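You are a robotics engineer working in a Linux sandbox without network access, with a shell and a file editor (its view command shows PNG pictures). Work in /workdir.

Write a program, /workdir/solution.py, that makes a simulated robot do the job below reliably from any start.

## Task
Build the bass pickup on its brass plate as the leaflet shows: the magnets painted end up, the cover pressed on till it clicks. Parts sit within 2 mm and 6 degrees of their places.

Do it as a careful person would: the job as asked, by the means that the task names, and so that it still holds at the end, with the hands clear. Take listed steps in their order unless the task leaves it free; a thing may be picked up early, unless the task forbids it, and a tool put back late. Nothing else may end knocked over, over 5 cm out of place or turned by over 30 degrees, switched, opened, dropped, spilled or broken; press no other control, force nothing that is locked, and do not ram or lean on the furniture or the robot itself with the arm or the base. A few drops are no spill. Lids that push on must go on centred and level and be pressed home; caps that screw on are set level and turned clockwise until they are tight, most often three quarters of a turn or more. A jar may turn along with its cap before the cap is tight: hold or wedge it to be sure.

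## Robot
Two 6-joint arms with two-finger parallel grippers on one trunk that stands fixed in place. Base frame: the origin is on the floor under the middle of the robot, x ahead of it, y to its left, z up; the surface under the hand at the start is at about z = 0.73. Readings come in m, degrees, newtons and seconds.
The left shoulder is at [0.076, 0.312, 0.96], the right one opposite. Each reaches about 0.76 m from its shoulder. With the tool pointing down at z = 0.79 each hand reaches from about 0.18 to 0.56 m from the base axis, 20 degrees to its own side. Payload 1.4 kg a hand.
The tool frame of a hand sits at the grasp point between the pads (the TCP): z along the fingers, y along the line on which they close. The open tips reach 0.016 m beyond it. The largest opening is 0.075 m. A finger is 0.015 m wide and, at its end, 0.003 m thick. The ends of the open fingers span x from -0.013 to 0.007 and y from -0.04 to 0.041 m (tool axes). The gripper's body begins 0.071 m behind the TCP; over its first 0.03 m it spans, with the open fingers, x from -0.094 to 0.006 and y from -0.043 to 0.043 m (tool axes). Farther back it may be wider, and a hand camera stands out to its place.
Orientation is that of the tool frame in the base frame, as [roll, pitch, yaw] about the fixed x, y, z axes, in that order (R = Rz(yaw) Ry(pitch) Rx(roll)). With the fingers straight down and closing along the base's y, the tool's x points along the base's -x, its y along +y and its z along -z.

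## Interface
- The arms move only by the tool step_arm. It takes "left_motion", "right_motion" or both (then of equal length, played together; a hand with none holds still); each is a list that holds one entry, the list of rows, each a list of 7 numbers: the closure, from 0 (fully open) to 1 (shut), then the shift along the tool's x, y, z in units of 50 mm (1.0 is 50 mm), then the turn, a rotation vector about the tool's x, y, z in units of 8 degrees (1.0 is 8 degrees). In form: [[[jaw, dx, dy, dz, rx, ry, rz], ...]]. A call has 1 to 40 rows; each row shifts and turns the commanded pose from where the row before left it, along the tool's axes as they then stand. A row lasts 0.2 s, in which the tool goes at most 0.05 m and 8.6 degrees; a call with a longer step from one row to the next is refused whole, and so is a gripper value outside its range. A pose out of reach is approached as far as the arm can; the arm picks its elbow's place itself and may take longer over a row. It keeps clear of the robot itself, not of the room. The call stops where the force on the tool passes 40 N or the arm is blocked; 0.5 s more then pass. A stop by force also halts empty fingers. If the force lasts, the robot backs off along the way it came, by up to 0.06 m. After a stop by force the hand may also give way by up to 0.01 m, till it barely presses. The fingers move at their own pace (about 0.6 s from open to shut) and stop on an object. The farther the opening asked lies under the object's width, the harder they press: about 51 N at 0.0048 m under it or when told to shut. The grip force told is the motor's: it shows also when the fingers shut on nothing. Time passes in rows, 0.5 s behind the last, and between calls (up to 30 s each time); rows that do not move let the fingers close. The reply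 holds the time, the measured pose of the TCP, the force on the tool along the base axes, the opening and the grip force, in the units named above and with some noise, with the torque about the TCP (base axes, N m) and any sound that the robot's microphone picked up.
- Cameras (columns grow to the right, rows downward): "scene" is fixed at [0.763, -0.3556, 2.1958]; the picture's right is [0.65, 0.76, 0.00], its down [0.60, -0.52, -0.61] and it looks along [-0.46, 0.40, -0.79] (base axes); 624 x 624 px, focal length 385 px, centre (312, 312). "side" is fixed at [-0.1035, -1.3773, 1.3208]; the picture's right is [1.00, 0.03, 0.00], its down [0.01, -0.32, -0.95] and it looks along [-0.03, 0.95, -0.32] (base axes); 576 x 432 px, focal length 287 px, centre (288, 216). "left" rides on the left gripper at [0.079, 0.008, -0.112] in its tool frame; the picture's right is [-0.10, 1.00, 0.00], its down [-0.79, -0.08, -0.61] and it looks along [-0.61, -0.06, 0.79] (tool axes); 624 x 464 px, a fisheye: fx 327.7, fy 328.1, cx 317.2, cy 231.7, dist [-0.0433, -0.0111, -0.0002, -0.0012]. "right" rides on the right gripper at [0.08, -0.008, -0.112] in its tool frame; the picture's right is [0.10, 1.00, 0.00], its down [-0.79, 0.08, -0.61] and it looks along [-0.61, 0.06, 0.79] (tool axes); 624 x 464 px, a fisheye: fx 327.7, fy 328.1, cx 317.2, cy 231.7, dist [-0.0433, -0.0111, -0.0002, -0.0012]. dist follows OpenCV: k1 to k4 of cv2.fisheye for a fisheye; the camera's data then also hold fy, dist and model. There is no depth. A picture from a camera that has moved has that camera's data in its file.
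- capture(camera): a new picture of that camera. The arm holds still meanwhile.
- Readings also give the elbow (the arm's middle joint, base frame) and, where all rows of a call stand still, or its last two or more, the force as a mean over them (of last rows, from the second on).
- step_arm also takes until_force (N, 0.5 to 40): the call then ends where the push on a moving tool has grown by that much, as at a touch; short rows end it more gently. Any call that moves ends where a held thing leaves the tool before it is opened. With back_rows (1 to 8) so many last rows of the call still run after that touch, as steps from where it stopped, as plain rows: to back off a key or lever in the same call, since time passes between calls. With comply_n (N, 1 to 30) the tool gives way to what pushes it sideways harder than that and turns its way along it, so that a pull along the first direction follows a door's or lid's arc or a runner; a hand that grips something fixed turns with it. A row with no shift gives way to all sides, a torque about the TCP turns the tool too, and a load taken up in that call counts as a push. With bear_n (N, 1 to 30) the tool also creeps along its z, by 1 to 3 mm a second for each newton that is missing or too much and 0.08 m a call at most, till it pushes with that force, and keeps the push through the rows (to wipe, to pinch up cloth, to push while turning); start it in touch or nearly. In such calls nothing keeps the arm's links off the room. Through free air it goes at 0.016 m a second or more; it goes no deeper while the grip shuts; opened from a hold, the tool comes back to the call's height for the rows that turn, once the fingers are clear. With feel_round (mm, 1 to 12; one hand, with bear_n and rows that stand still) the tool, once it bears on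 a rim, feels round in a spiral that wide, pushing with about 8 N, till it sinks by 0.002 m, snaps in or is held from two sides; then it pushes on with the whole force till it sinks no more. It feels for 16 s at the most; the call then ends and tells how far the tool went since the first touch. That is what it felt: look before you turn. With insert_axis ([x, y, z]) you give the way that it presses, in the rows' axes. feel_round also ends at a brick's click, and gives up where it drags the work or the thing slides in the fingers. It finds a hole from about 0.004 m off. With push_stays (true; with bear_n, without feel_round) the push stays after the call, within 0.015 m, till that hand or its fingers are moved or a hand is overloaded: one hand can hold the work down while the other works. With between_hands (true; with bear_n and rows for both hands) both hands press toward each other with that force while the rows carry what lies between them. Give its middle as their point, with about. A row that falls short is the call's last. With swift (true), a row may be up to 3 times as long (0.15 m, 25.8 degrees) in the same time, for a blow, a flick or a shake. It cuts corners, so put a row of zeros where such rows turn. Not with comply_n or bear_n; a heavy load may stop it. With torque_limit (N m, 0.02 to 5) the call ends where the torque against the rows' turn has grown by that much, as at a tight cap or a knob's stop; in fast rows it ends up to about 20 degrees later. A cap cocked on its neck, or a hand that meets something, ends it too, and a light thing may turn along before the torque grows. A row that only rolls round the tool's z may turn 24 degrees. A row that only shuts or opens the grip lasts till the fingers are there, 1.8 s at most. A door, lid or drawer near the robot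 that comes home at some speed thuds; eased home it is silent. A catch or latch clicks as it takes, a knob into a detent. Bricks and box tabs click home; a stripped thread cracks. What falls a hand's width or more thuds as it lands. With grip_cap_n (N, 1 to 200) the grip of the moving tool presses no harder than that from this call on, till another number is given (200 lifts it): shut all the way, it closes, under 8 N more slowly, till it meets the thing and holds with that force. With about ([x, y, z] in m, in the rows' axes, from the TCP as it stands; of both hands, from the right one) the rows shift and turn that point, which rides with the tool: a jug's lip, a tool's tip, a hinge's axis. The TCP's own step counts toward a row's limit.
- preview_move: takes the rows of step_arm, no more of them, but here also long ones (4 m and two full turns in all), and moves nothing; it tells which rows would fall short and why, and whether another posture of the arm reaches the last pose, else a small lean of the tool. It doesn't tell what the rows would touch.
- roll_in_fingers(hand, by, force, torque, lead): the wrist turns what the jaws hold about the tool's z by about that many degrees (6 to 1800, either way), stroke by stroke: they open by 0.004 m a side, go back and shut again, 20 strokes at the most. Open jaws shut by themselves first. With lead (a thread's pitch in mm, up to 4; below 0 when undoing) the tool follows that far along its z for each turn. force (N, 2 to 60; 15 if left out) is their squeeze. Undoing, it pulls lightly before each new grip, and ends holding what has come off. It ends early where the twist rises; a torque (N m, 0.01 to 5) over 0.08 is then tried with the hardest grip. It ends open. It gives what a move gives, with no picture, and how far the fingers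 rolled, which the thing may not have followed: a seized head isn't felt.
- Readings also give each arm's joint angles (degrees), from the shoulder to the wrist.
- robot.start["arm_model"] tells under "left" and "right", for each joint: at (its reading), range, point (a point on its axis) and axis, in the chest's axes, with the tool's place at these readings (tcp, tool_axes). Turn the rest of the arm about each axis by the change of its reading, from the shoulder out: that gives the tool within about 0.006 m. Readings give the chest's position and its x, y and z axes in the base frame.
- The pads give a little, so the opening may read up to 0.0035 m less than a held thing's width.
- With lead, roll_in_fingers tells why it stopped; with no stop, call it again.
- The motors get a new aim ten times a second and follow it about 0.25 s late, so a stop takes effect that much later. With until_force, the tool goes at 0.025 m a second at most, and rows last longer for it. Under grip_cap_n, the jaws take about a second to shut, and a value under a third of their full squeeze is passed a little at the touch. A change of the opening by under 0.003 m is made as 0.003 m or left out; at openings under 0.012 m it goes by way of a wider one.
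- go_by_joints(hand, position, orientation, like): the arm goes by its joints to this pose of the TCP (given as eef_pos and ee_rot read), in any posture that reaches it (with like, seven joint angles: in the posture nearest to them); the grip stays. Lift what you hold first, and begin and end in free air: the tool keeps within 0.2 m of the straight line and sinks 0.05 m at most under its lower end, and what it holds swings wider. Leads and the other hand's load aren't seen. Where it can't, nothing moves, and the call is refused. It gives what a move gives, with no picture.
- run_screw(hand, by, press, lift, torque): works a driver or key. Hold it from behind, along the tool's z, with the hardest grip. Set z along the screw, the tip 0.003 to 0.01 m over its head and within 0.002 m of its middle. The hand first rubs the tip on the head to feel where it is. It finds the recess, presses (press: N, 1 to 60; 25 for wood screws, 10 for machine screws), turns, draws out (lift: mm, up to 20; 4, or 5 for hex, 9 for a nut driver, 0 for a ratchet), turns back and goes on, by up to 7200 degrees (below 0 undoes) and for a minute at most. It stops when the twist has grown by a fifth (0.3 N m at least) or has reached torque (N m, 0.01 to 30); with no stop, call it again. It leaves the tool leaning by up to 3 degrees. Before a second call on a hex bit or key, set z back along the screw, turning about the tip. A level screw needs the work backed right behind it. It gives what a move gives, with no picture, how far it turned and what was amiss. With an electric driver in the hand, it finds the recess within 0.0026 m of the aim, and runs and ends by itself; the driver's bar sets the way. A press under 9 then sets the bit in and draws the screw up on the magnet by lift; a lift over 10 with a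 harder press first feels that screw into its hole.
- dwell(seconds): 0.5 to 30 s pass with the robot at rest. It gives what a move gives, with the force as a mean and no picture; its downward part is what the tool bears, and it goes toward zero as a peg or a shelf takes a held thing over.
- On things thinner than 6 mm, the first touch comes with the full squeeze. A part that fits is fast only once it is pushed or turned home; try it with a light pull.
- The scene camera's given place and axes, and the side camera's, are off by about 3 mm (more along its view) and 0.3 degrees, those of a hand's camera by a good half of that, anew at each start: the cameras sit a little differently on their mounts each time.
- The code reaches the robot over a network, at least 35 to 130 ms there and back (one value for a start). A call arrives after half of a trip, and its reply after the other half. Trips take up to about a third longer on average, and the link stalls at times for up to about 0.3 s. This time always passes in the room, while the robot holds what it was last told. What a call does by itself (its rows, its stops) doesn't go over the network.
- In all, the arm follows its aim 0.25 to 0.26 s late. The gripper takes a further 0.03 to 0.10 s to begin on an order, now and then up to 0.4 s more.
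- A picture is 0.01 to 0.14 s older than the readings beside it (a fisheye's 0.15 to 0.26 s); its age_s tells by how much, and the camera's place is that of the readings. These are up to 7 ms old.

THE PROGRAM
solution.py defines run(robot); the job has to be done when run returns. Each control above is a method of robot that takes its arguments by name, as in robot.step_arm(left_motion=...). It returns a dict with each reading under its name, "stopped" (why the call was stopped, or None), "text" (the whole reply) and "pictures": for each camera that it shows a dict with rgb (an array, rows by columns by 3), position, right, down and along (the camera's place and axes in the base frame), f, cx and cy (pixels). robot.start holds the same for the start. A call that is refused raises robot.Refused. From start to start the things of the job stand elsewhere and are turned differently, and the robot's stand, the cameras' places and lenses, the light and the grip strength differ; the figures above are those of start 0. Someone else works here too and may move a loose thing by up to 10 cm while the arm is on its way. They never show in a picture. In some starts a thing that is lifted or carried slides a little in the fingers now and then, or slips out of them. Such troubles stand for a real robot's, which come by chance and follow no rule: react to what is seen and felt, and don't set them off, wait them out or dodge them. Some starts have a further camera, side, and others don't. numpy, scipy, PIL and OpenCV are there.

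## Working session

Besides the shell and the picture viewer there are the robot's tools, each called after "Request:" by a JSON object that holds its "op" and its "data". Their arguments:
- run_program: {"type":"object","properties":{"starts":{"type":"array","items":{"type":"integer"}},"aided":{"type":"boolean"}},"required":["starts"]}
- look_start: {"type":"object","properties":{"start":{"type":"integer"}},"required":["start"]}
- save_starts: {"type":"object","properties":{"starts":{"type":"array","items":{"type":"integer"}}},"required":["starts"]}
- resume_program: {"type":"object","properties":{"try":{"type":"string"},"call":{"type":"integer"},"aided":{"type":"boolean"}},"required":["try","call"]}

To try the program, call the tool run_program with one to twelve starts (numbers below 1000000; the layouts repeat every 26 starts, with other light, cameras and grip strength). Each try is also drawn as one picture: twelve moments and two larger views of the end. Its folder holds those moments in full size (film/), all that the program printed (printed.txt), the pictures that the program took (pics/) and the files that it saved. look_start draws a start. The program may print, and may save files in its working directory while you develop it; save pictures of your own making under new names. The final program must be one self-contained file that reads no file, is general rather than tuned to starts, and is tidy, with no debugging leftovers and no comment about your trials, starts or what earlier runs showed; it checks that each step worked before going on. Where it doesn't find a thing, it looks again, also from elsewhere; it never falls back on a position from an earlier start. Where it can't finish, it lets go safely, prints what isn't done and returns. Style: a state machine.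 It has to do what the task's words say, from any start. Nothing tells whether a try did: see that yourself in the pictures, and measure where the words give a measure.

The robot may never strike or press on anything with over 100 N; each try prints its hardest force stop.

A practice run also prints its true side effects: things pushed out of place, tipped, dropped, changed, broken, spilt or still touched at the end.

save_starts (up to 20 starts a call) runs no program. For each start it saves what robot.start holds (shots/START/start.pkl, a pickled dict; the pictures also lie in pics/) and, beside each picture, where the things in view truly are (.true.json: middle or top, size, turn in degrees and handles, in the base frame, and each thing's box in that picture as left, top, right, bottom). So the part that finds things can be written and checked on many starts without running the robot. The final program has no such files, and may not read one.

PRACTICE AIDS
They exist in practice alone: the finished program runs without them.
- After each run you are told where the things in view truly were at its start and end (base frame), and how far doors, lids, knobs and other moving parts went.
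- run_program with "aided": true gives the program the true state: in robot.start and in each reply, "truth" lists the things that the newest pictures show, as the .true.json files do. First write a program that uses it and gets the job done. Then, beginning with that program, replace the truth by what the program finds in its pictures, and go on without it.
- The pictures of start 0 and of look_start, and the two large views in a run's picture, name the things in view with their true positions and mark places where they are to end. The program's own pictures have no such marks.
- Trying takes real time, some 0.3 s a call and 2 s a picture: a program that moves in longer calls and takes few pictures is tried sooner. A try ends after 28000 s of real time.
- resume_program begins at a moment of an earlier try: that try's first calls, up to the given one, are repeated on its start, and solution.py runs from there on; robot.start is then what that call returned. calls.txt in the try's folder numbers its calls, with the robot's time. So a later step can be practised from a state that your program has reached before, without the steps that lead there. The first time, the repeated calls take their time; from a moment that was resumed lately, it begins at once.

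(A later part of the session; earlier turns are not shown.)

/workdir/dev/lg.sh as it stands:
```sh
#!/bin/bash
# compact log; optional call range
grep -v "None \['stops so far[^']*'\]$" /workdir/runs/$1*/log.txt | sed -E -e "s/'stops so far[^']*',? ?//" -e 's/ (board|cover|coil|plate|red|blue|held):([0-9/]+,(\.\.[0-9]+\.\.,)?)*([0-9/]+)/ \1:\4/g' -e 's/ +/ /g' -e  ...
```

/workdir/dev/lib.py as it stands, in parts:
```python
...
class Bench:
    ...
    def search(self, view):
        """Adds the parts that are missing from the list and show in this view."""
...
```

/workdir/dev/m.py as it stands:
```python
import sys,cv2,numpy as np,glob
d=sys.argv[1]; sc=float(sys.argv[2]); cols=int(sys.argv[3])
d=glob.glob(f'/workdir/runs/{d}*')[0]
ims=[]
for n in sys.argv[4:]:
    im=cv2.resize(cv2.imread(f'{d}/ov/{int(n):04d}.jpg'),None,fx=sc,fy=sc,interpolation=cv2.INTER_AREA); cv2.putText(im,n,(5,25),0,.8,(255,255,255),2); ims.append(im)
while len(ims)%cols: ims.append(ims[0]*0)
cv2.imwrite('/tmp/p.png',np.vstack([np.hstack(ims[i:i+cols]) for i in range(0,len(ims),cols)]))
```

View /tmp/p.png

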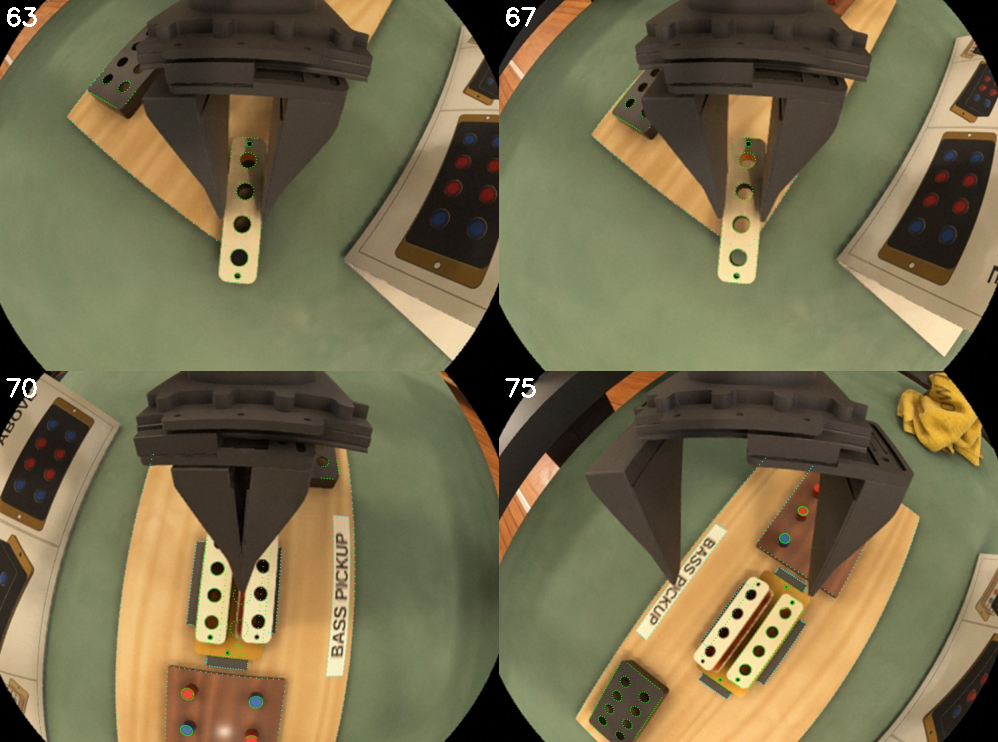

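```bash
cd /workdir && for s in 0 11 2 6; do echo "== $s"; dev/lg.sh 018_start$s/ 2>/dev/null >/dev/null; grep -E "^STATE.*(approach|recover|release|press|inspect|finish|place_anew)|TEXT" runs/018_start$s/log.txt | sed -E 's/^STATE //; s/\(([-0-9. ]+) y.*\) pitch/ p/; s/open [0-9]+ //' | cut -c1-110 | awk '{printf "%s | ", $0} /release|recover/ {print ""}'; done
```

```text
== 0
13 t19 approach right coil p 36 spin 0 lean 0  | 20 t31 recover !! 1 the board isn't where it was | 
27 t44 approach right coil p 42 spin 0 lean 0  | 34 t56 recover !! 2 the board isn't where it was | 
41 t70 approach right coil p 36 spin 0 lean 0  | 48 t82 recover !! 3 the board isn't where it was | 
55 t95 approach right coil p 42 spin 0 lean 0  | 62 t107 recover !! 4 the board isn't where it was | 
69 t121 approach right coil p 36 spin 0 lean 0  | 76 t134 recover !! 5 the board isn't where it was | 
83 t147 approach right coil p 28 spin 0 lean 0  | 149 t231 release  | 
153 t235 approach right coil p 28 spin -180 lean 0  | 191 t285 release  | 
195 t289 approach right red p 36 spin 0 lean -13  | 222 t329 release  | 
226 t333 approach right red p 42 spin 0 lean -13  | 286 t443 recover !! 1 a red magnet doesn't go into its hole | 
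287 t444 place_anew  | 335 t534 recover !! 2 a red magnet doesn't go into its hole | 
336 t535 place_anew  | 383 t626 recover !! 3 a red magnet doesn't go into its hole | 
385 t627 place_anew  | 396 t641 release  | 
400 t645 approach right red p -24 spin 20 lean 13  | 427 t683 release  | 
431 t687 approach left red p 36 spin 0 lean -13  | 460 t738 release  | 
464 t741 approach right red p 36 spin 0 lean -13  | 493 t791 release  | 
497 t795 approach right blue p 28 spin 0 lean -13  | 530 t844 release  | 
534 t848 approach left blue p 36 spin -20 lean -13  | 571 t913 release  | 
575 t917 approach right blue p 42 spin 0 lean -13  | 610 t974 release  | 
614 t979 approach left blue p 36 spin 0 lean -13  | == 11
13 t19 approach right coil p 42 spin 0 lean 0  | 82 t107 release  | 
86 t111 approach left coil p -24 spin 0 lean 0  | 171 t216 release  | 
175 t220 approach left red p 36 spin 0 lean -13  | 202 t261 release  | 
206 t264 approach left red p 36 spin 0 lean -13  | 233 t304 release  | 
237 t308 approach left red p -24 spin -140 lean 13  | 276 t373 release  | 
280 t377 approach left red p -24 spin -20 lean 13  | 307 t414 release  | 
311 t418 approach left blue p 36 spin 0 lean -13  | 338 t460 release  | 
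342 t463 approach left blue p 28 spin 0 lean -13  | 369 t504 release  | 
373 t508 approach left blue p 36 spin 0 lean -13  | 400 t549 release  | 
404 t553 approach left blue p -24 spin -20 lean 13  | 431 t593 release  | 
435 t596 inspect  | 439 t604 recover !! 1 the red part doesn't show at its place | 
443 t610 inspect  | 447 t618 recover !! 2 the red part doesn't show at its place | 
451 t624 inspect  | 455 t631 recover !! 3 the red part doesn't show at its place | 
459 t638 inspect  | 463 t645 recover !! 4 the red part doesn't show at its place | 
467 t652 inspect  | 471 t659 recover !! 5 the red part doesn't show at its place | 
475 t666 inspect  | 479 t673 recover !! 6 the red part doesn't show at its place | 
483 t680 inspect  | 487 t687 recover !! 7 the red part doesn't show at its place | 
491 t694 inspect  | 495 t701 recover !! 8 the red part doesn't show at its place | 
499 t708 inspect  | 503 t716 finish !! 9 the red part doesn't show at its place | == 2
13 t19 approach right coil p -24 spin -180 lean 0  | 18 t30 approach right coil p -24 spin 0 lean 0  | 44 t71 release  | 
48 t76 approach right coil p -24 spin -180 lean 0  | 78 t119 release  | 
82 t123 approach right red p -24 spin 0 lean -13  | 109 t159 release  | 
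113 t163 approach right red p 36 spin 0 lean -13  | 140 t208 release  | 
144 t212 approach right red p -24 spin 0 lean -13  | 171 t253 release  | 
175 t257 approach left red p -24 spin 0 lean 13  | 204 t302 release  | 
208 t306 approach right blue p -24 spin 0 lean -13  | 237 t351 release  | 
241 t355 approach left blue p -24 spin 0 lean 13  | 270 t401 release  | 
274 t405 approach right blue p 36 spin 0 lean -13  | 303 t454 release  | 
307 t459 approach left blue p -24 spin 0 lean 13  | 336 t503 release  | 
340 t507 inspect  | 346 t518 approach right cover p -24 spin -180 lean 0  | 353 t528 approach right cover p -24 spin -180 lean 0  | 383 t568 release  | 
387 t571 press  |    TEXT 398 None ['heard: snap'] | 399 t602 finish !! 0 None | == 6
13 t18 approach left coil p 42 spin 0 lean 0  | 87 t114 recover !! 1 the coil doesn't go into place | 
89 t116 place_anew  | 108 t135 release  | 
112 t139 approach left coil p 42 spin 0 lean 0  | 142 t175 release  | 
146 t179 approach left red p -24 spin 140 lean 13  | 173 t223 release  | 
177 t226 approach left red p 28 spin 0 lean -13  | 204 t268 release  | 
208 t273 approach left red p 28 spin 0 lean -13  | 235 t311 release  | 
239 t314 approach left red p -24 spin -20 lean 13  | 266 t355 release  | 
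270 t359 approach left blue p 28 spin 0 lean -13  | 297 t400 release  | 
301 t404 approach left blue p -24 spin -160 lean 13  | 328 t448 release  | 
332 t452 approach left blue p -24 spin -20 lean 13  | 359 t489 release  | 
363 t492 approach left blue p -24 spin -20 lean -13  | 390 t528 release  | 
394 t532 inspect  | 398 t538 approach left cover p 36 spin 0 lean 0  | 472 t637 release  | 
476 t641 press  |    TEXT 488 None ['heard: snap'] | 489 t672 finish !! 0 the coil doesn't go into place | 
```

```bash
cd /workdir && dev/lg.sh 018_start0 13 36 | cut -c1-150 | grep -v "^ parts" | head -16;  dev/lg.sh 018_start0 95 150 | cut -c1-175 | grep -v "^ parts" | sed -E 's/ corr \[[^]]*\]//; s/ op [0-9.]+//'; python3 dev/m.py 018_start0 0.4 2 18 20 104 107
```

```text
STATE 13 t19 choose 
STATE 13 t19 approach right coil(-92.2 136.2 14.0 y-10.6 t2.2) pitch 36 open 35 spin 0 lean 0 
 look 18 r LOST corr [0.68 -0.73 -0.6 0. 0.01 0. ] op 35.0 board:99/179 coil:6/152 ['GONE coil(-92.2 136.2 14.0 y-10.6 t2.2)']
 look 20 r LOST corr [-0.1 -0.01 0. 0. 0. 0. ] op 35.0 board:96/198 
STATE 20 t31 recover !! 1 the board isn't where it was
STATE 20 t31 choose 
STATE 20 t31 find_kit 
STATE 27 t44 choose 
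STATE 27 t44 approach right coil(-92.3 136.1 14.0 y-10.9 t2.7) pitch 42 open 35 spin 0 lean 0 
 look 32 r LOST corr [0. 0. 0. 0. 0. 0.] op 35.0 board:75/170 coil:12/152 ['GONE coil(-92.3 136.1 14.0 y-10.9 t2.7)']
 look 34 r LOST corr [0. 0. 0. -0.02 -0.07 -0.07] op 35.0 board:96/192 
STATE 34 t56 recover !! 2 the board isn't where it was
STATE 34 t56 choose 
STATE 34 t56 find_kit 
 look 97 r ok board:152/164 plate:31/33 coil:114/122 
 DEPTH 8.3 of 8.5
STATE 98 t170 carry 
 look 101 r ok board:162/169 coil:113/122 load coil(-94.1 133.0 48.3 y-10.6 t1.5) [-1.74 -0.17 11.86] 
 look 104 r ok board:289/297 coil:115/122 plate:62/74 load coil(-1.1 -0.1 52.8 y-0.4 t0.7) [-1.62 -0.18 11.66] 
STATE 104 t176 lower_into_place 
 look 107 r ok board:257/267 coil:115/122 plate:67/79 load coil(8.7 2.2 25.7 y0.5 t0.2) [-1.69 -0.18 11.8 ] 
 MISS [-2.58 1.99 0.81 0.15 0.22 0.55] lead [1.54 1.72 -1.55]
 look 110 r ok board:250/261 coil:115/122 plate:65/76 load coil(9.2 1.8 22.4 y-0.1 t0.2) [-1.56 -0.18 11.55] 
 MISS [-2.26 1.87 4.73 0.08 0.14 0.05] lead [3.25 0. -5.9 ]
 OFF coil [2.8 5.84] [-2.23 1.69 5.79] t0.2
 look 113 r ok board:247/261 coil:116/122 plate:63/75 load coil(10.6 -0.3 24.3 y-0.2 t0.1) [-1.47 -0.2 11.4 ] 
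 MISS [-0.81 -0.24 -0.74 0.01 0.05 -0.06] lead [2.88 1.85 -1.25]
 look 116 r ok board:250/262 coil:116/122 plate:63/76 load coil(9.8 1.8 22.6 y-0.0 t0.1) [-1.47 -0.21 11.34] 
 MISS [-1.7 1.79 5.06 0.09 0.13 0.04] lead [3.96 -0.06 -5.77]
 OFF coil [2.45 6.08] [-1.68 1.75 6.02] t0.1
 look 119 r ok board:252/264 coil:116/122 plate:65/76 load coil(10.5 0.6 25.2 y-0.1 t0.2) [-1.4 -0.21 11.22] 
 MISS [-1. 0.61 0.17 -0.04 0.18 -0.02] lead [2.82 1.15 -2.13]
 look 122 r ok board:249/261 coil:116/122 plate:57/74 load coil(11.8 1.5 22.6 y-0.1 t0.1) [-1.46 -0.22 11.26] 
 MISS [0.38 1.37 5.15 0.23 -0.19 -0.03] lead [2.21 0.13 -6.56]
 OFF coil [1.54 6.1 ] [0.4 1.46 6.05] t0.1
 look 125 r ok board:249/260 coil:116/122 plate:63/74 load coil(11.9 1.6 22.7 y-0.1 t0.5) [-1.62 -0.2 11.5 ] 
 OFF coil [1.71 6.46] [0.42 1.62 6.09] t0.5
 look 128 r ok board:254/265 coil:116/122 plate:63/75 load coil(10.7 0.5 25.6 y0.2 t0.2) [-1.62 -0.2 11.52] 
 MISS [-0.72 0.53 0.58 0.15 0.16 0.18] lead [2.86 1.63 -2.79]
 look 131 r ok board:248/261 coil:116/122 plate:64/75 load coil(10.8 1.3 22.4 y0.2 t0.1) [-1.64 -0.18 11.55] 
 MISS [-0.66 1.17 4.96 0.14 -0.01 0.07] lead [3.3 0.52 -6.7 ]
 OFF coil [1.49 5.94] [-0.7 1.22 5.85] t0.1
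 look 134 r ok board:250/260 coil:116/122 plate:63/74 load coil(11.0 1.1 22.4 y-0.1 t0.3) [-1.6 -0.19 11.48] 
 OFF coil [1.24 5.92] [-0.64 1.04 5.85] t0.3
 look 137 r ok board:244/257 coil:116/122 plate:62/73 load coil(10.5 -0.8 21.5 y0.0 t0.3) [-1.59 -0.2 11.45] 
 MISS [-1.08 -0.87 -3.52 -0.16 0.28 0.07] lead [3.35 2.41 0.38]
 look 140 r ok board:250/260 coil:116/122 plate:59/74 load coil(11.8 1.2 22.5 y0.1 t0.7) [-1.62 -0.18 11.46] 
 MISS [0.71 1.11 4.95 0.09 -0.51 0.02] lead [2.59 0.92 -6.1 ]
 OFF coil [1.28 6.01] [0.5 1.11 5.85] t0.7
 look 143 r ok board:248/261 coil:115/122 plate:58/73 load coil(12.0 0.8 22.5 y0.1 t0.5) [-1.62 -0.21 11.48] 
 OFF coil [1.04 6.14] [0.65 0.74 5.93] t0.5
 look 146 r ok board:251/264 coil:115/122 plate:62/75 load coil(10.7 0.1 24.6 y-0.2 t0.1) [-1.55 -0.21 11.38] 
 MISS [-0.61 0.14 -0.46 -0.06 0.05 -0.22] lead [3.43 1.15 -1.88]
 look 149 r ok board:243/254 coil:116/122 plate:58/70 load coil(11.4 -0.8 17.3 y-0.0 t0.3) [-1.59 -0.2 11.37] 
 MISS [0.53 -0.69 -0.18 -0.02 -0.27 -0.05] lead [3.4 2.61 -1.39]
 OFF coil [0.76 0.86] [0.19 -0.7 0.75] t0.3
STATE 149 t231 release 
```

View /tmp/p.png

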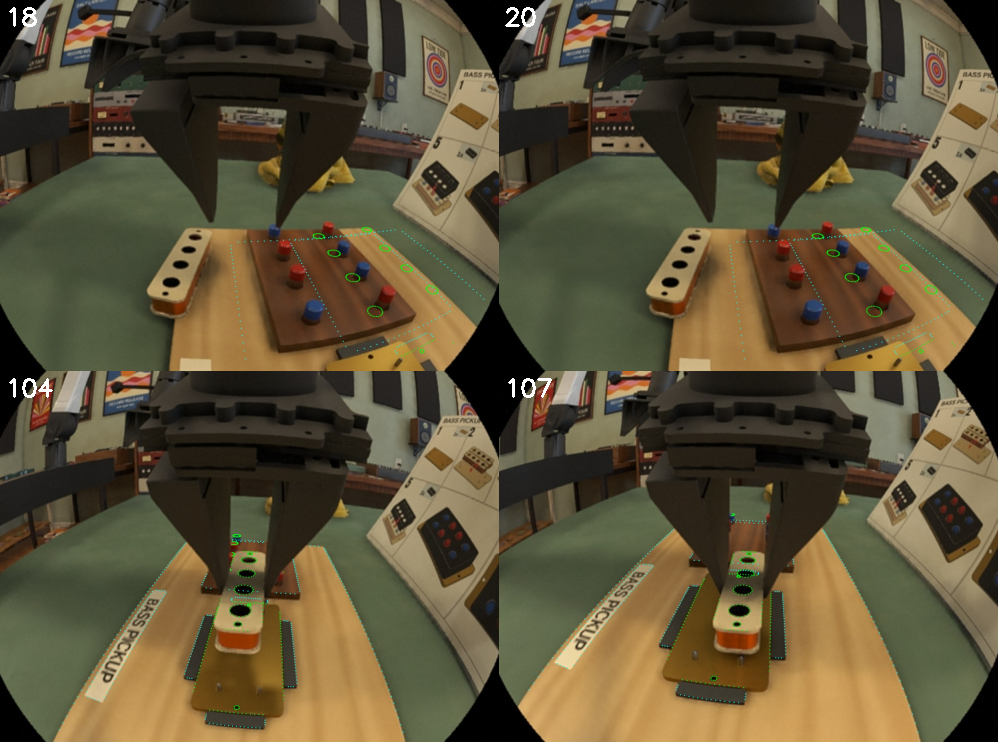

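```bash
cd /workdir && cat > dev/pk.py <<'EOF'
import sys,re,glob
for run in sys.argv[2:]:
  for f in sorted(glob.glob(f'/workdir/runs/{run}*/log.txt')):
    st='';out=[]
    for l in open(f):
        w=l.split()
        if not w: continue
        if w[0]=='STATE':
            if out and st==sys.argv[1]: print(f.split('/')[-2],n0,desc,' '.join(out),'->',w[3])
            st=w[3]; out=[]; n0=w[1]
            if st=='approach': desc=w[4][0]+' '+w[5].split('(')[0]+' p'+l.split('pitch ')[1].split()[0]
        nums=[float(x) for x in re.findall(r'-?\d+\.?\d*',l)]
        if w[0]=='MISS': last=nums; out.append('h(%.1f %.1f %.1f)'%tuple(nums[:3]))
        if w[0]=='OFF':
            if out and out[-1][0]=='h' and st=='lower_into_place': out.pop()
            out.append('P[%.1f %.1f %.1f|%.1f]'%(*nums[2:5],nums[0]))
EOF
python3 dev/pk.py lower_into_place 018_start11 018_start6 018_start2; python3 dev/pk.py insert_magnet 018_start0 018_start11 018_start2
```

```text
018_start11 34 r coil p42 h(-2.6 2.2 -0.5) P[1.2 0.6 5.5|1.4] P[1.4 0.6 5.8|1.6] h(0.7 0.1 -3.0) P[0.4 1.4 5.6|1.4] P[0.5 1.1 5.8|1.2] h(-0.6 1.4 1.6) P[0.6 0.8 5.7|1.0] P[0.9 0.8 5.9|1.2] h(-0.4 -0.6 -0.2) P[0.5 -0.3 4.5|0.7] P[-0.5 -1.1 0.3|1.3] h(0.9 1.6 -0.0) P[2.2 1.4 6.0|2.7] h(-0.3 1.6 0.5) P[0.4 -0.8 0.8|0.9] -> release
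018_start11 108 l coil p-24 h(-2.7 -4.4 1.7) P[-0.4 0.6 5.7|0.8] P[-0.3 0.4 5.6|0.6] h(-0.5 -0.1 -1.0) P[-0.2 0.3 5.7|0.4] P[-0.1 0.1 5.7|0.2] h(0.4 -0.1 -2.4) P[-1.2 -0.7 4.7|1.4] P[-1.6 -0.2 1.3|1.7] h(-0.5 -1.5 -0.3) P[0.2 -0.1 5.8|0.4] P[0.1 -1.2 5.8|1.2] h(-0.2 0.6 -1.4) P[-0.9 -0.3 5.1|1.1] P[-1.4 -0.2 3.7|1.4] h(-1.1 -0.1 -1.3) P[-0.1 -0.1 5.5|0.6] P[-1.2 0.2 3.9|1.4] h(1.0 0.3 0.0) P[-0.9 -0.1 4.0|1.1] P[-0.9 -0.2 4.0|1.1] -> release
018_start6 33 l coil p42 h(1.2 -1.6 7.0) P[0.8 -2.1 6.0|2.3] h(0.4 -0.4 -0.5) P[1.1 -1.6 6.0|2.0] h(0.1 -0.8 -0.3) P[0.4 -1.7 5.6|1.8] h(0.2 0.3 -1.3) P[1.7 -1.8 5.7|2.6] h(0.1 -0.2 -1.2) P[1.2 -1.2 5.7|1.9] h(0.4 0.7 -0.1) P[0.8 -1.3 5.9|1.6] P[1.4 -1.5 5.9|2.3] h(0.4 -0.2 0.0) P[0.2 -1.5 5.6|1.6] P[0.9 -1.5 5.9|1.9] h(-1.0 0.1 -2.2) P[1.6 -1.7 5.7|2.5] -> recover
018_start6 96 l coil p42 h(-0.0 0.1 0.0) P[-0.5 -1.9 5.7|2.2] h(-0.7 -1.7 0.0) P[-0.1 0.5 0.1|0.7] -> release
018_start6 133 l coil p42 h(1.1 -0.7 5.6) P[0.4 -0.3 3.3|0.6] P[0.5 -0.3 3.2|0.7] -> release
018_start6 418 l cover p36 h(-1.3 -2.9 0.8) P[1.0 0.4 10.7|1.1] P[0.5 1.3 1.6|1.4] h(-0.9 -0.5 -1.8) P[-0.6 0.2 14.2|0.7] h(1.1 0.1 1.0) P[0.2 -0.7 14.4|0.8] h(-0.1 0.2 0.2) P[0.1 0.3 14.3|0.3] h(-0.5 -0.1 -1.3) P[-0.4 -0.9 14.4|1.0] h(0.5 -0.5 0.4) P[0.4 -0.1 14.5|0.6] h(-1.0 -1.4 -0.4) P[0.6 0.4 14.3|0.9] h(-0.6 -0.2 -0.9) P[0.8 1.0 10.4|1.4] P[0.2 1.2 1.6|1.3] -> release
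018_start2 38 r coil p-24 h(0.9 4.1 6.6) P[0.5 -0.2 0.8|0.6] -> release
018_start2 69 r coil p-24 h(-0.6 -1.1 -0.3) P[0.3 -0.2 3.8|0.4] P[0.4 -0.3 3.9|0.5] -> release
018_start2 374 r cover p-24 h(0.7 0.7 1.6) P[-0.1 -0.8 8.5|0.8] P[0.1 -0.7 1.7|0.7] -> release
018_start0 215 r red p36 h(3.6 2.2 4.8) P[-1.0 -0.7 4.1|1.3] -> release
018_start0 246 r red p42 h(1.5 3.0 6.9) P[-2.2 -1.5 2.0|2.6] h(1.0 1.0 0.0) P[-2.5 -1.6 2.0|3.0] h(0.2 1.7 0.2) P[-2.7 -1.8 3.3|3.2] h(-0.5 0.5 -2.4) P[-2.8 -2.0 4.4|3.5] h(1.0 0.9 -0.2) P[3.8 1.7 14.4|4.2] -> recover
018_start0 295 r red p42 h(-0.9 2.0 1.5) P[-2.2 -1.4 2.0|2.6] h(0.3 1.1 -0.7) P[-2.5 -1.6 2.0|3.0] h(0.3 1.9 1.2) P[-2.7 -1.8 3.5|3.2] h(-0.8 1.1 -0.3) P[-2.9 -2.1 4.3|3.6] h(-0.6 2.3 0.8) P[-3.1 -2.2 5.3|3.8] -> recover
018_start0 343 r red p42 h(-0.2 0.7 -1.1) P[-3.1 -2.3 5.4|3.9] h(-0.9 1.6 0.4) P[0.3 0.4 14.2|0.5] h(-0.4 1.8 -0.5) P[-2.9 -1.9 4.0|3.5] h(-0.9 2.3 -0.9) P[2.1 1.6 14.2|2.7] h(-0.9 1.9 -3.7) P[4.6 2.7 14.2|5.3] -> recover
018_start0 420 r red p-24 h(0.3 5.2 4.6) P[-0.3 0.3 3.5|0.5] -> release
018_start0 453 l red p36 h(-2.3 -1.1 1.1) P[-0.9 0.2 3.1|0.9] -> release
018_start0 486 r red p36 h(2.0 0.6 6.3) P[-1.1 -0.4 4.6|1.2] -> release
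018_start0 523 r blue p28 h(2.9 1.6 7.8) P[-0.4 -0.5 6.4|0.7] -> release
018_start0 556 l blue p36 h(-3.0 -0.0 -0.4) P[0.0 2.7 3.8|2.7] h(-0.5 -0.3 0.8) P[0.4 1.4 3.8|1.4] -> release
018_start0 603 r blue p42 h(2.4 -0.6 6.7) P[-0.9 -0.8 5.3|1.2] -> release
018_start11 195 l red p36 h(-0.6 -0.4 -0.8) P[-0.8 -0.1 1.8|0.8] -> release
018_start11 226 l red p36 h(0.5 -0.2 0.8) P[-0.7 0.4 1.3|0.8] -> release
018_start11 269 l red p-24 h(1.3 0.8 0.1) P[0.1 0.1 2.6|0.2] -> release
018_start11 300 l red p-24 h(-1.7 0.0 0.0) P[-0.2 0.3 3.9|0.4] -> release
018_start11 331 l blue p36 h(-1.5 -3.5 0.6) P[-0.6 0.5 4.6|0.7] -> release
018_start11 362 l blue p28 h(-1.5 -1.7 0.6) P[-0.8 0.8 5.7|1.1] -> release
018_start11 393 l blue p36 h(-0.9 -1.1 1.2) P[-0.7 0.2 4.0|0.8] -> release
018_start11 424 l blue p-24 h(0.1 -3.3 0.4) P[0.1 0.4 4.6|0.5] -> release
018_start2 102 r red p-24 h(2.0 2.0 8.3) P[-0.3 0.4 3.5|0.5] -> release
018_start2 133 r red p36 h(1.2 1.2 6.1) P[-1.2 -0.9 3.9|1.4] -> release
018_start2 164 r red p-24 h(2.5 0.7 7.0) P[-0.4 -0.1 4.0|0.4] -> release
018_start2 197 l red p-24 h(-0.2 -0.4 0.7) P[0.5 0.3 2.3|0.5] -> release
018_start2 230 r blue p-24 h(-0.7 0.9 1.4) P[-0.2 0.4 5.5|0.4] -> release
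018_start2 263 l blue p-24 h(-0.2 -1.2 -0.9) P[-0.0 0.1 4.0|0.1] -> release
018_start2 296 r blue p36 h(1.8 -0.6 4.2) P[-1.1 -1.1 6.5|1.6] -> release
018_start2 329 l blue p-24 h(2.9 0.1 4.8) P[0.2 -0.1 4.3|0.2] -> release
```

```bash
cd /workdir && cat > dev/sl.py <<'EOF'
import sys,re,glob,numpy as np
for run in sys.argv[1:]:
  for f in sorted(glob.glob(f'/workdir/runs/{run}*/log.txt')):
    cur=[];out=[]
    for l in list(open(f))+['STATE 0 0 approach']:
        if l.startswith('STATE') and l.split()[3]=='approach':
            if cur:
                a=np.array([c[1] for c in cur]); d=np.linalg.norm(np.diff(a,axis=0),axis=1) if len(a)>1 else np.zeros(1)
                if cur[0][0] in('coil','cover') or d.max()>0.5: out.append('%s z%.1f>%.1f max%.1f@%s'%(cur[0][0],a[0,2],a[-1,2],d.max(),cur[min(d.argmax()+1,len(cur)-1)][2]))
            cur=[]
        m=re.search(r'look (\d+).*load (\w+)\(.*?\) \[(.*?)\]',l)
        if m: cur.append((m[2],[float(x) for x in m[3].split()],m[1]))
    print(f.split('/')[-2],' | '.join(out))
EOF
python3 dev/sl.py 015 018; dev/lg.sh 018_start2 13 22 | cut -c1-200;  dev/lg.sh 018_start2 346 354 | cut -c1-200
```

```text
015_start0 coil z9.5>9.6 max0.1@50 | coil z16.0>15.2 max0.4@165 | coil z16.6>16.9 max0.4@316 | cover z11.1>10.4 max0.9@1173 | cover z8.9>7.8 max0.5@1320 | cover z11.4>12.6 max9.0@1482 | cover z10.3>9.9 max0.5@1586 | cover z11.9>12.9 max0.3@1788 | cover z12.1>12.3 max0.6@1958
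015_start11 coil z15.7>15.6 max0.4@57 | coil z15.5>16.0 max0.6@268 | coil z15.6>15.3 max0.5@419 | coil z16.8>17.0 max0.1@545 | red z10.1>11.8 max0.5@626 | red z10.0>10.1 max0.5@763 | red z10.2>9.8 max1.1@836 | blue z10.1>10.6 max0.6@927 | blue z10.4>10.4 max1.2@1080
015_start4 coil z11.6>10.3 max0.6@36 | coil z15.2>15.0 max0.2@233 | coil z14.5>15.8 max0.9@274 | red z10.0>10.6 max0.7@319 | red z8.4>8.2 max0.7@388 | red z11.1>10.9 max1.0@436 | blue z12.0>11.1 max0.7@478 | blue z12.4>11.3 max1.4@537
015_start9 coil z9.5>9.4 max0.1@61 | coil z16.0>16.2 max0.2@122 | red z8.8>9.1 max0.7@282 | blue z10.1>9.2 max0.8@439 | cover z10.9>10.8 max0.3@670 | cover z8.8>8.8 max0.0@793
018_start0 coil z11.9>11.4 max0.3@125 | coil z16.7>16.7 max0.2@179
018_start11 coil z13.3>12.0 max0.4@34 | coil z16.2>16.7 max0.2@165
018_start2 coil z10.4>10.6 max0.2@41 | coil z14.9>15.0 max0.1@69 | cover z10.2>9.9 max0.3@377
018_start4 coil z13.2>12.1 max0.6@34 | coil z15.8>15.8 max0.0@68
018_start6 coil z12.3>13.2 max0.5@45 | coil z16.8>17.4 max0.5@133 | cover z13.4>13.7 max0.3@466
018_start9 coil z11.9>11.9 max0.1@46 | coil z16.7>16.7 max0.0@70
STATE 13 t19 choose 
 parts plate(0.0 0.0 2.6 y-0.0 t0.0) cover(-86.8 -202.6 15.9 y10.9 t9.3) coil(-12.1 -177.1 14.0 y12.6 t1.7) coil(60.7 10.9 14.0 y3.5 t1.8) leaflet 203.9 magnets 8
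STATE 13 t19 approach right coil(-12.1 -177.1 14.0 y12.6 t1.7) pitch -24 open 35 spin -180 lean 0 
 look 18 r ok corr [10.31 1.26 -2.88 -0.48 0.19 0.16] op 35.0 board:52/55 cover:36/204 coil:72/152 
STATE 18 t30 choose 
 parts plate(0.0 0.0 2.6 y-0.0 t0.0) cover(-82.6 -204.4 9.7 y10.5 t8.2) coil(-8.6 -177.6 8.8 y12.5 t1.4) coil(60.7 10.9 14.0 y3.5 t1.8) leaflet 203.9 magnets 8
STATE 18 t30 approach right coil(60.7 10.9 14.0 y3.5 t1.8) pitch -24 open 35 spin 0 lean 0 
 look 22 r ok corr [0.18 0.24 -3.96 -0.71 1.68 0.2 ] op 35.0 board:259/263 plate:74/77 coil:152/152 
 look 346 r ok corr [0.37 0.23 1.01 -0.01 -0.13 -0.13] op 75.0 board:304/318 plate:54/54 coil:51/52 
 OFF blue [0.16 -0.33] [-0.05 0.15 -0.33] t0.0
 OFF red [0.01 -0.67] [-0.01 0.01 -0.67] t0.0
 OFF red [0.04 -0.61] [0.03 -0.03 -0.61] t0.0
 OFF blue [0. 0.] [0. 0. 0.] t0.0
 OFF red [0.06 -0.72] [0.03 -0.05 -0.72] t0.0
 OFF blue [0.29 -0.46] [0.11 -0.26 -0.46] t0.0
 OFF blue [0.16 -0.31] [0.11 -0.12 -0.31] t0.0
 OFF red [0.1 -0.64] [-0.07 0.07 -0.64] t0.0
STATE 346 t518 choose 
 parts plate(-0.2 0.3 2.6 y-0.2 t0.0) cover(-82.7 -204.0 9.5 y10.4 t8.0) coil(-11.5 0.8 16.6 y0.3 t0.0)* coil(10.8 0.6 16.6 y-0.3 t0.0)* leaflet 203.9 magnets 8
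STATE 346 t518 approach right cover(-82.7 -204.0 9.5 y10.4 t8.0) pitch -24 open 63 spin -180 lean 0 
 look 350 r ok corr [-3.56 0.12 4.22 0.2 -0.7 0.15] op 63.1 board:96/98 cover:175/204 
 look 353 r ok corr [0.14 -0.99 -0.02 0.02 0.03 0.1 ] op 63.1 board:94/96 cover:172/204 
 MISS [1.59 -0.2 3.74 0.22 -0.47 -0.22] lead [-0.25 -4.04 -0.9 ]
STATE 353 t528 choose 
 parts plate(-0.2 0.3 2.6 y-0.2 t0.0) cover(-86.5 -204.3 14.2 y11.2 t9.6) coil(-11.5 0.8 16.6 y0.3 t0.0)* coil(10.8 0.6 16.6 y-0.3 t0.0)* leaflet 203.9 magnets 8
STATE 353 t528 approach right cover(-86.5 -204.3 14.2 y11.2 t9.6) pitch -24 open 63 spin -180 lean 0 
```

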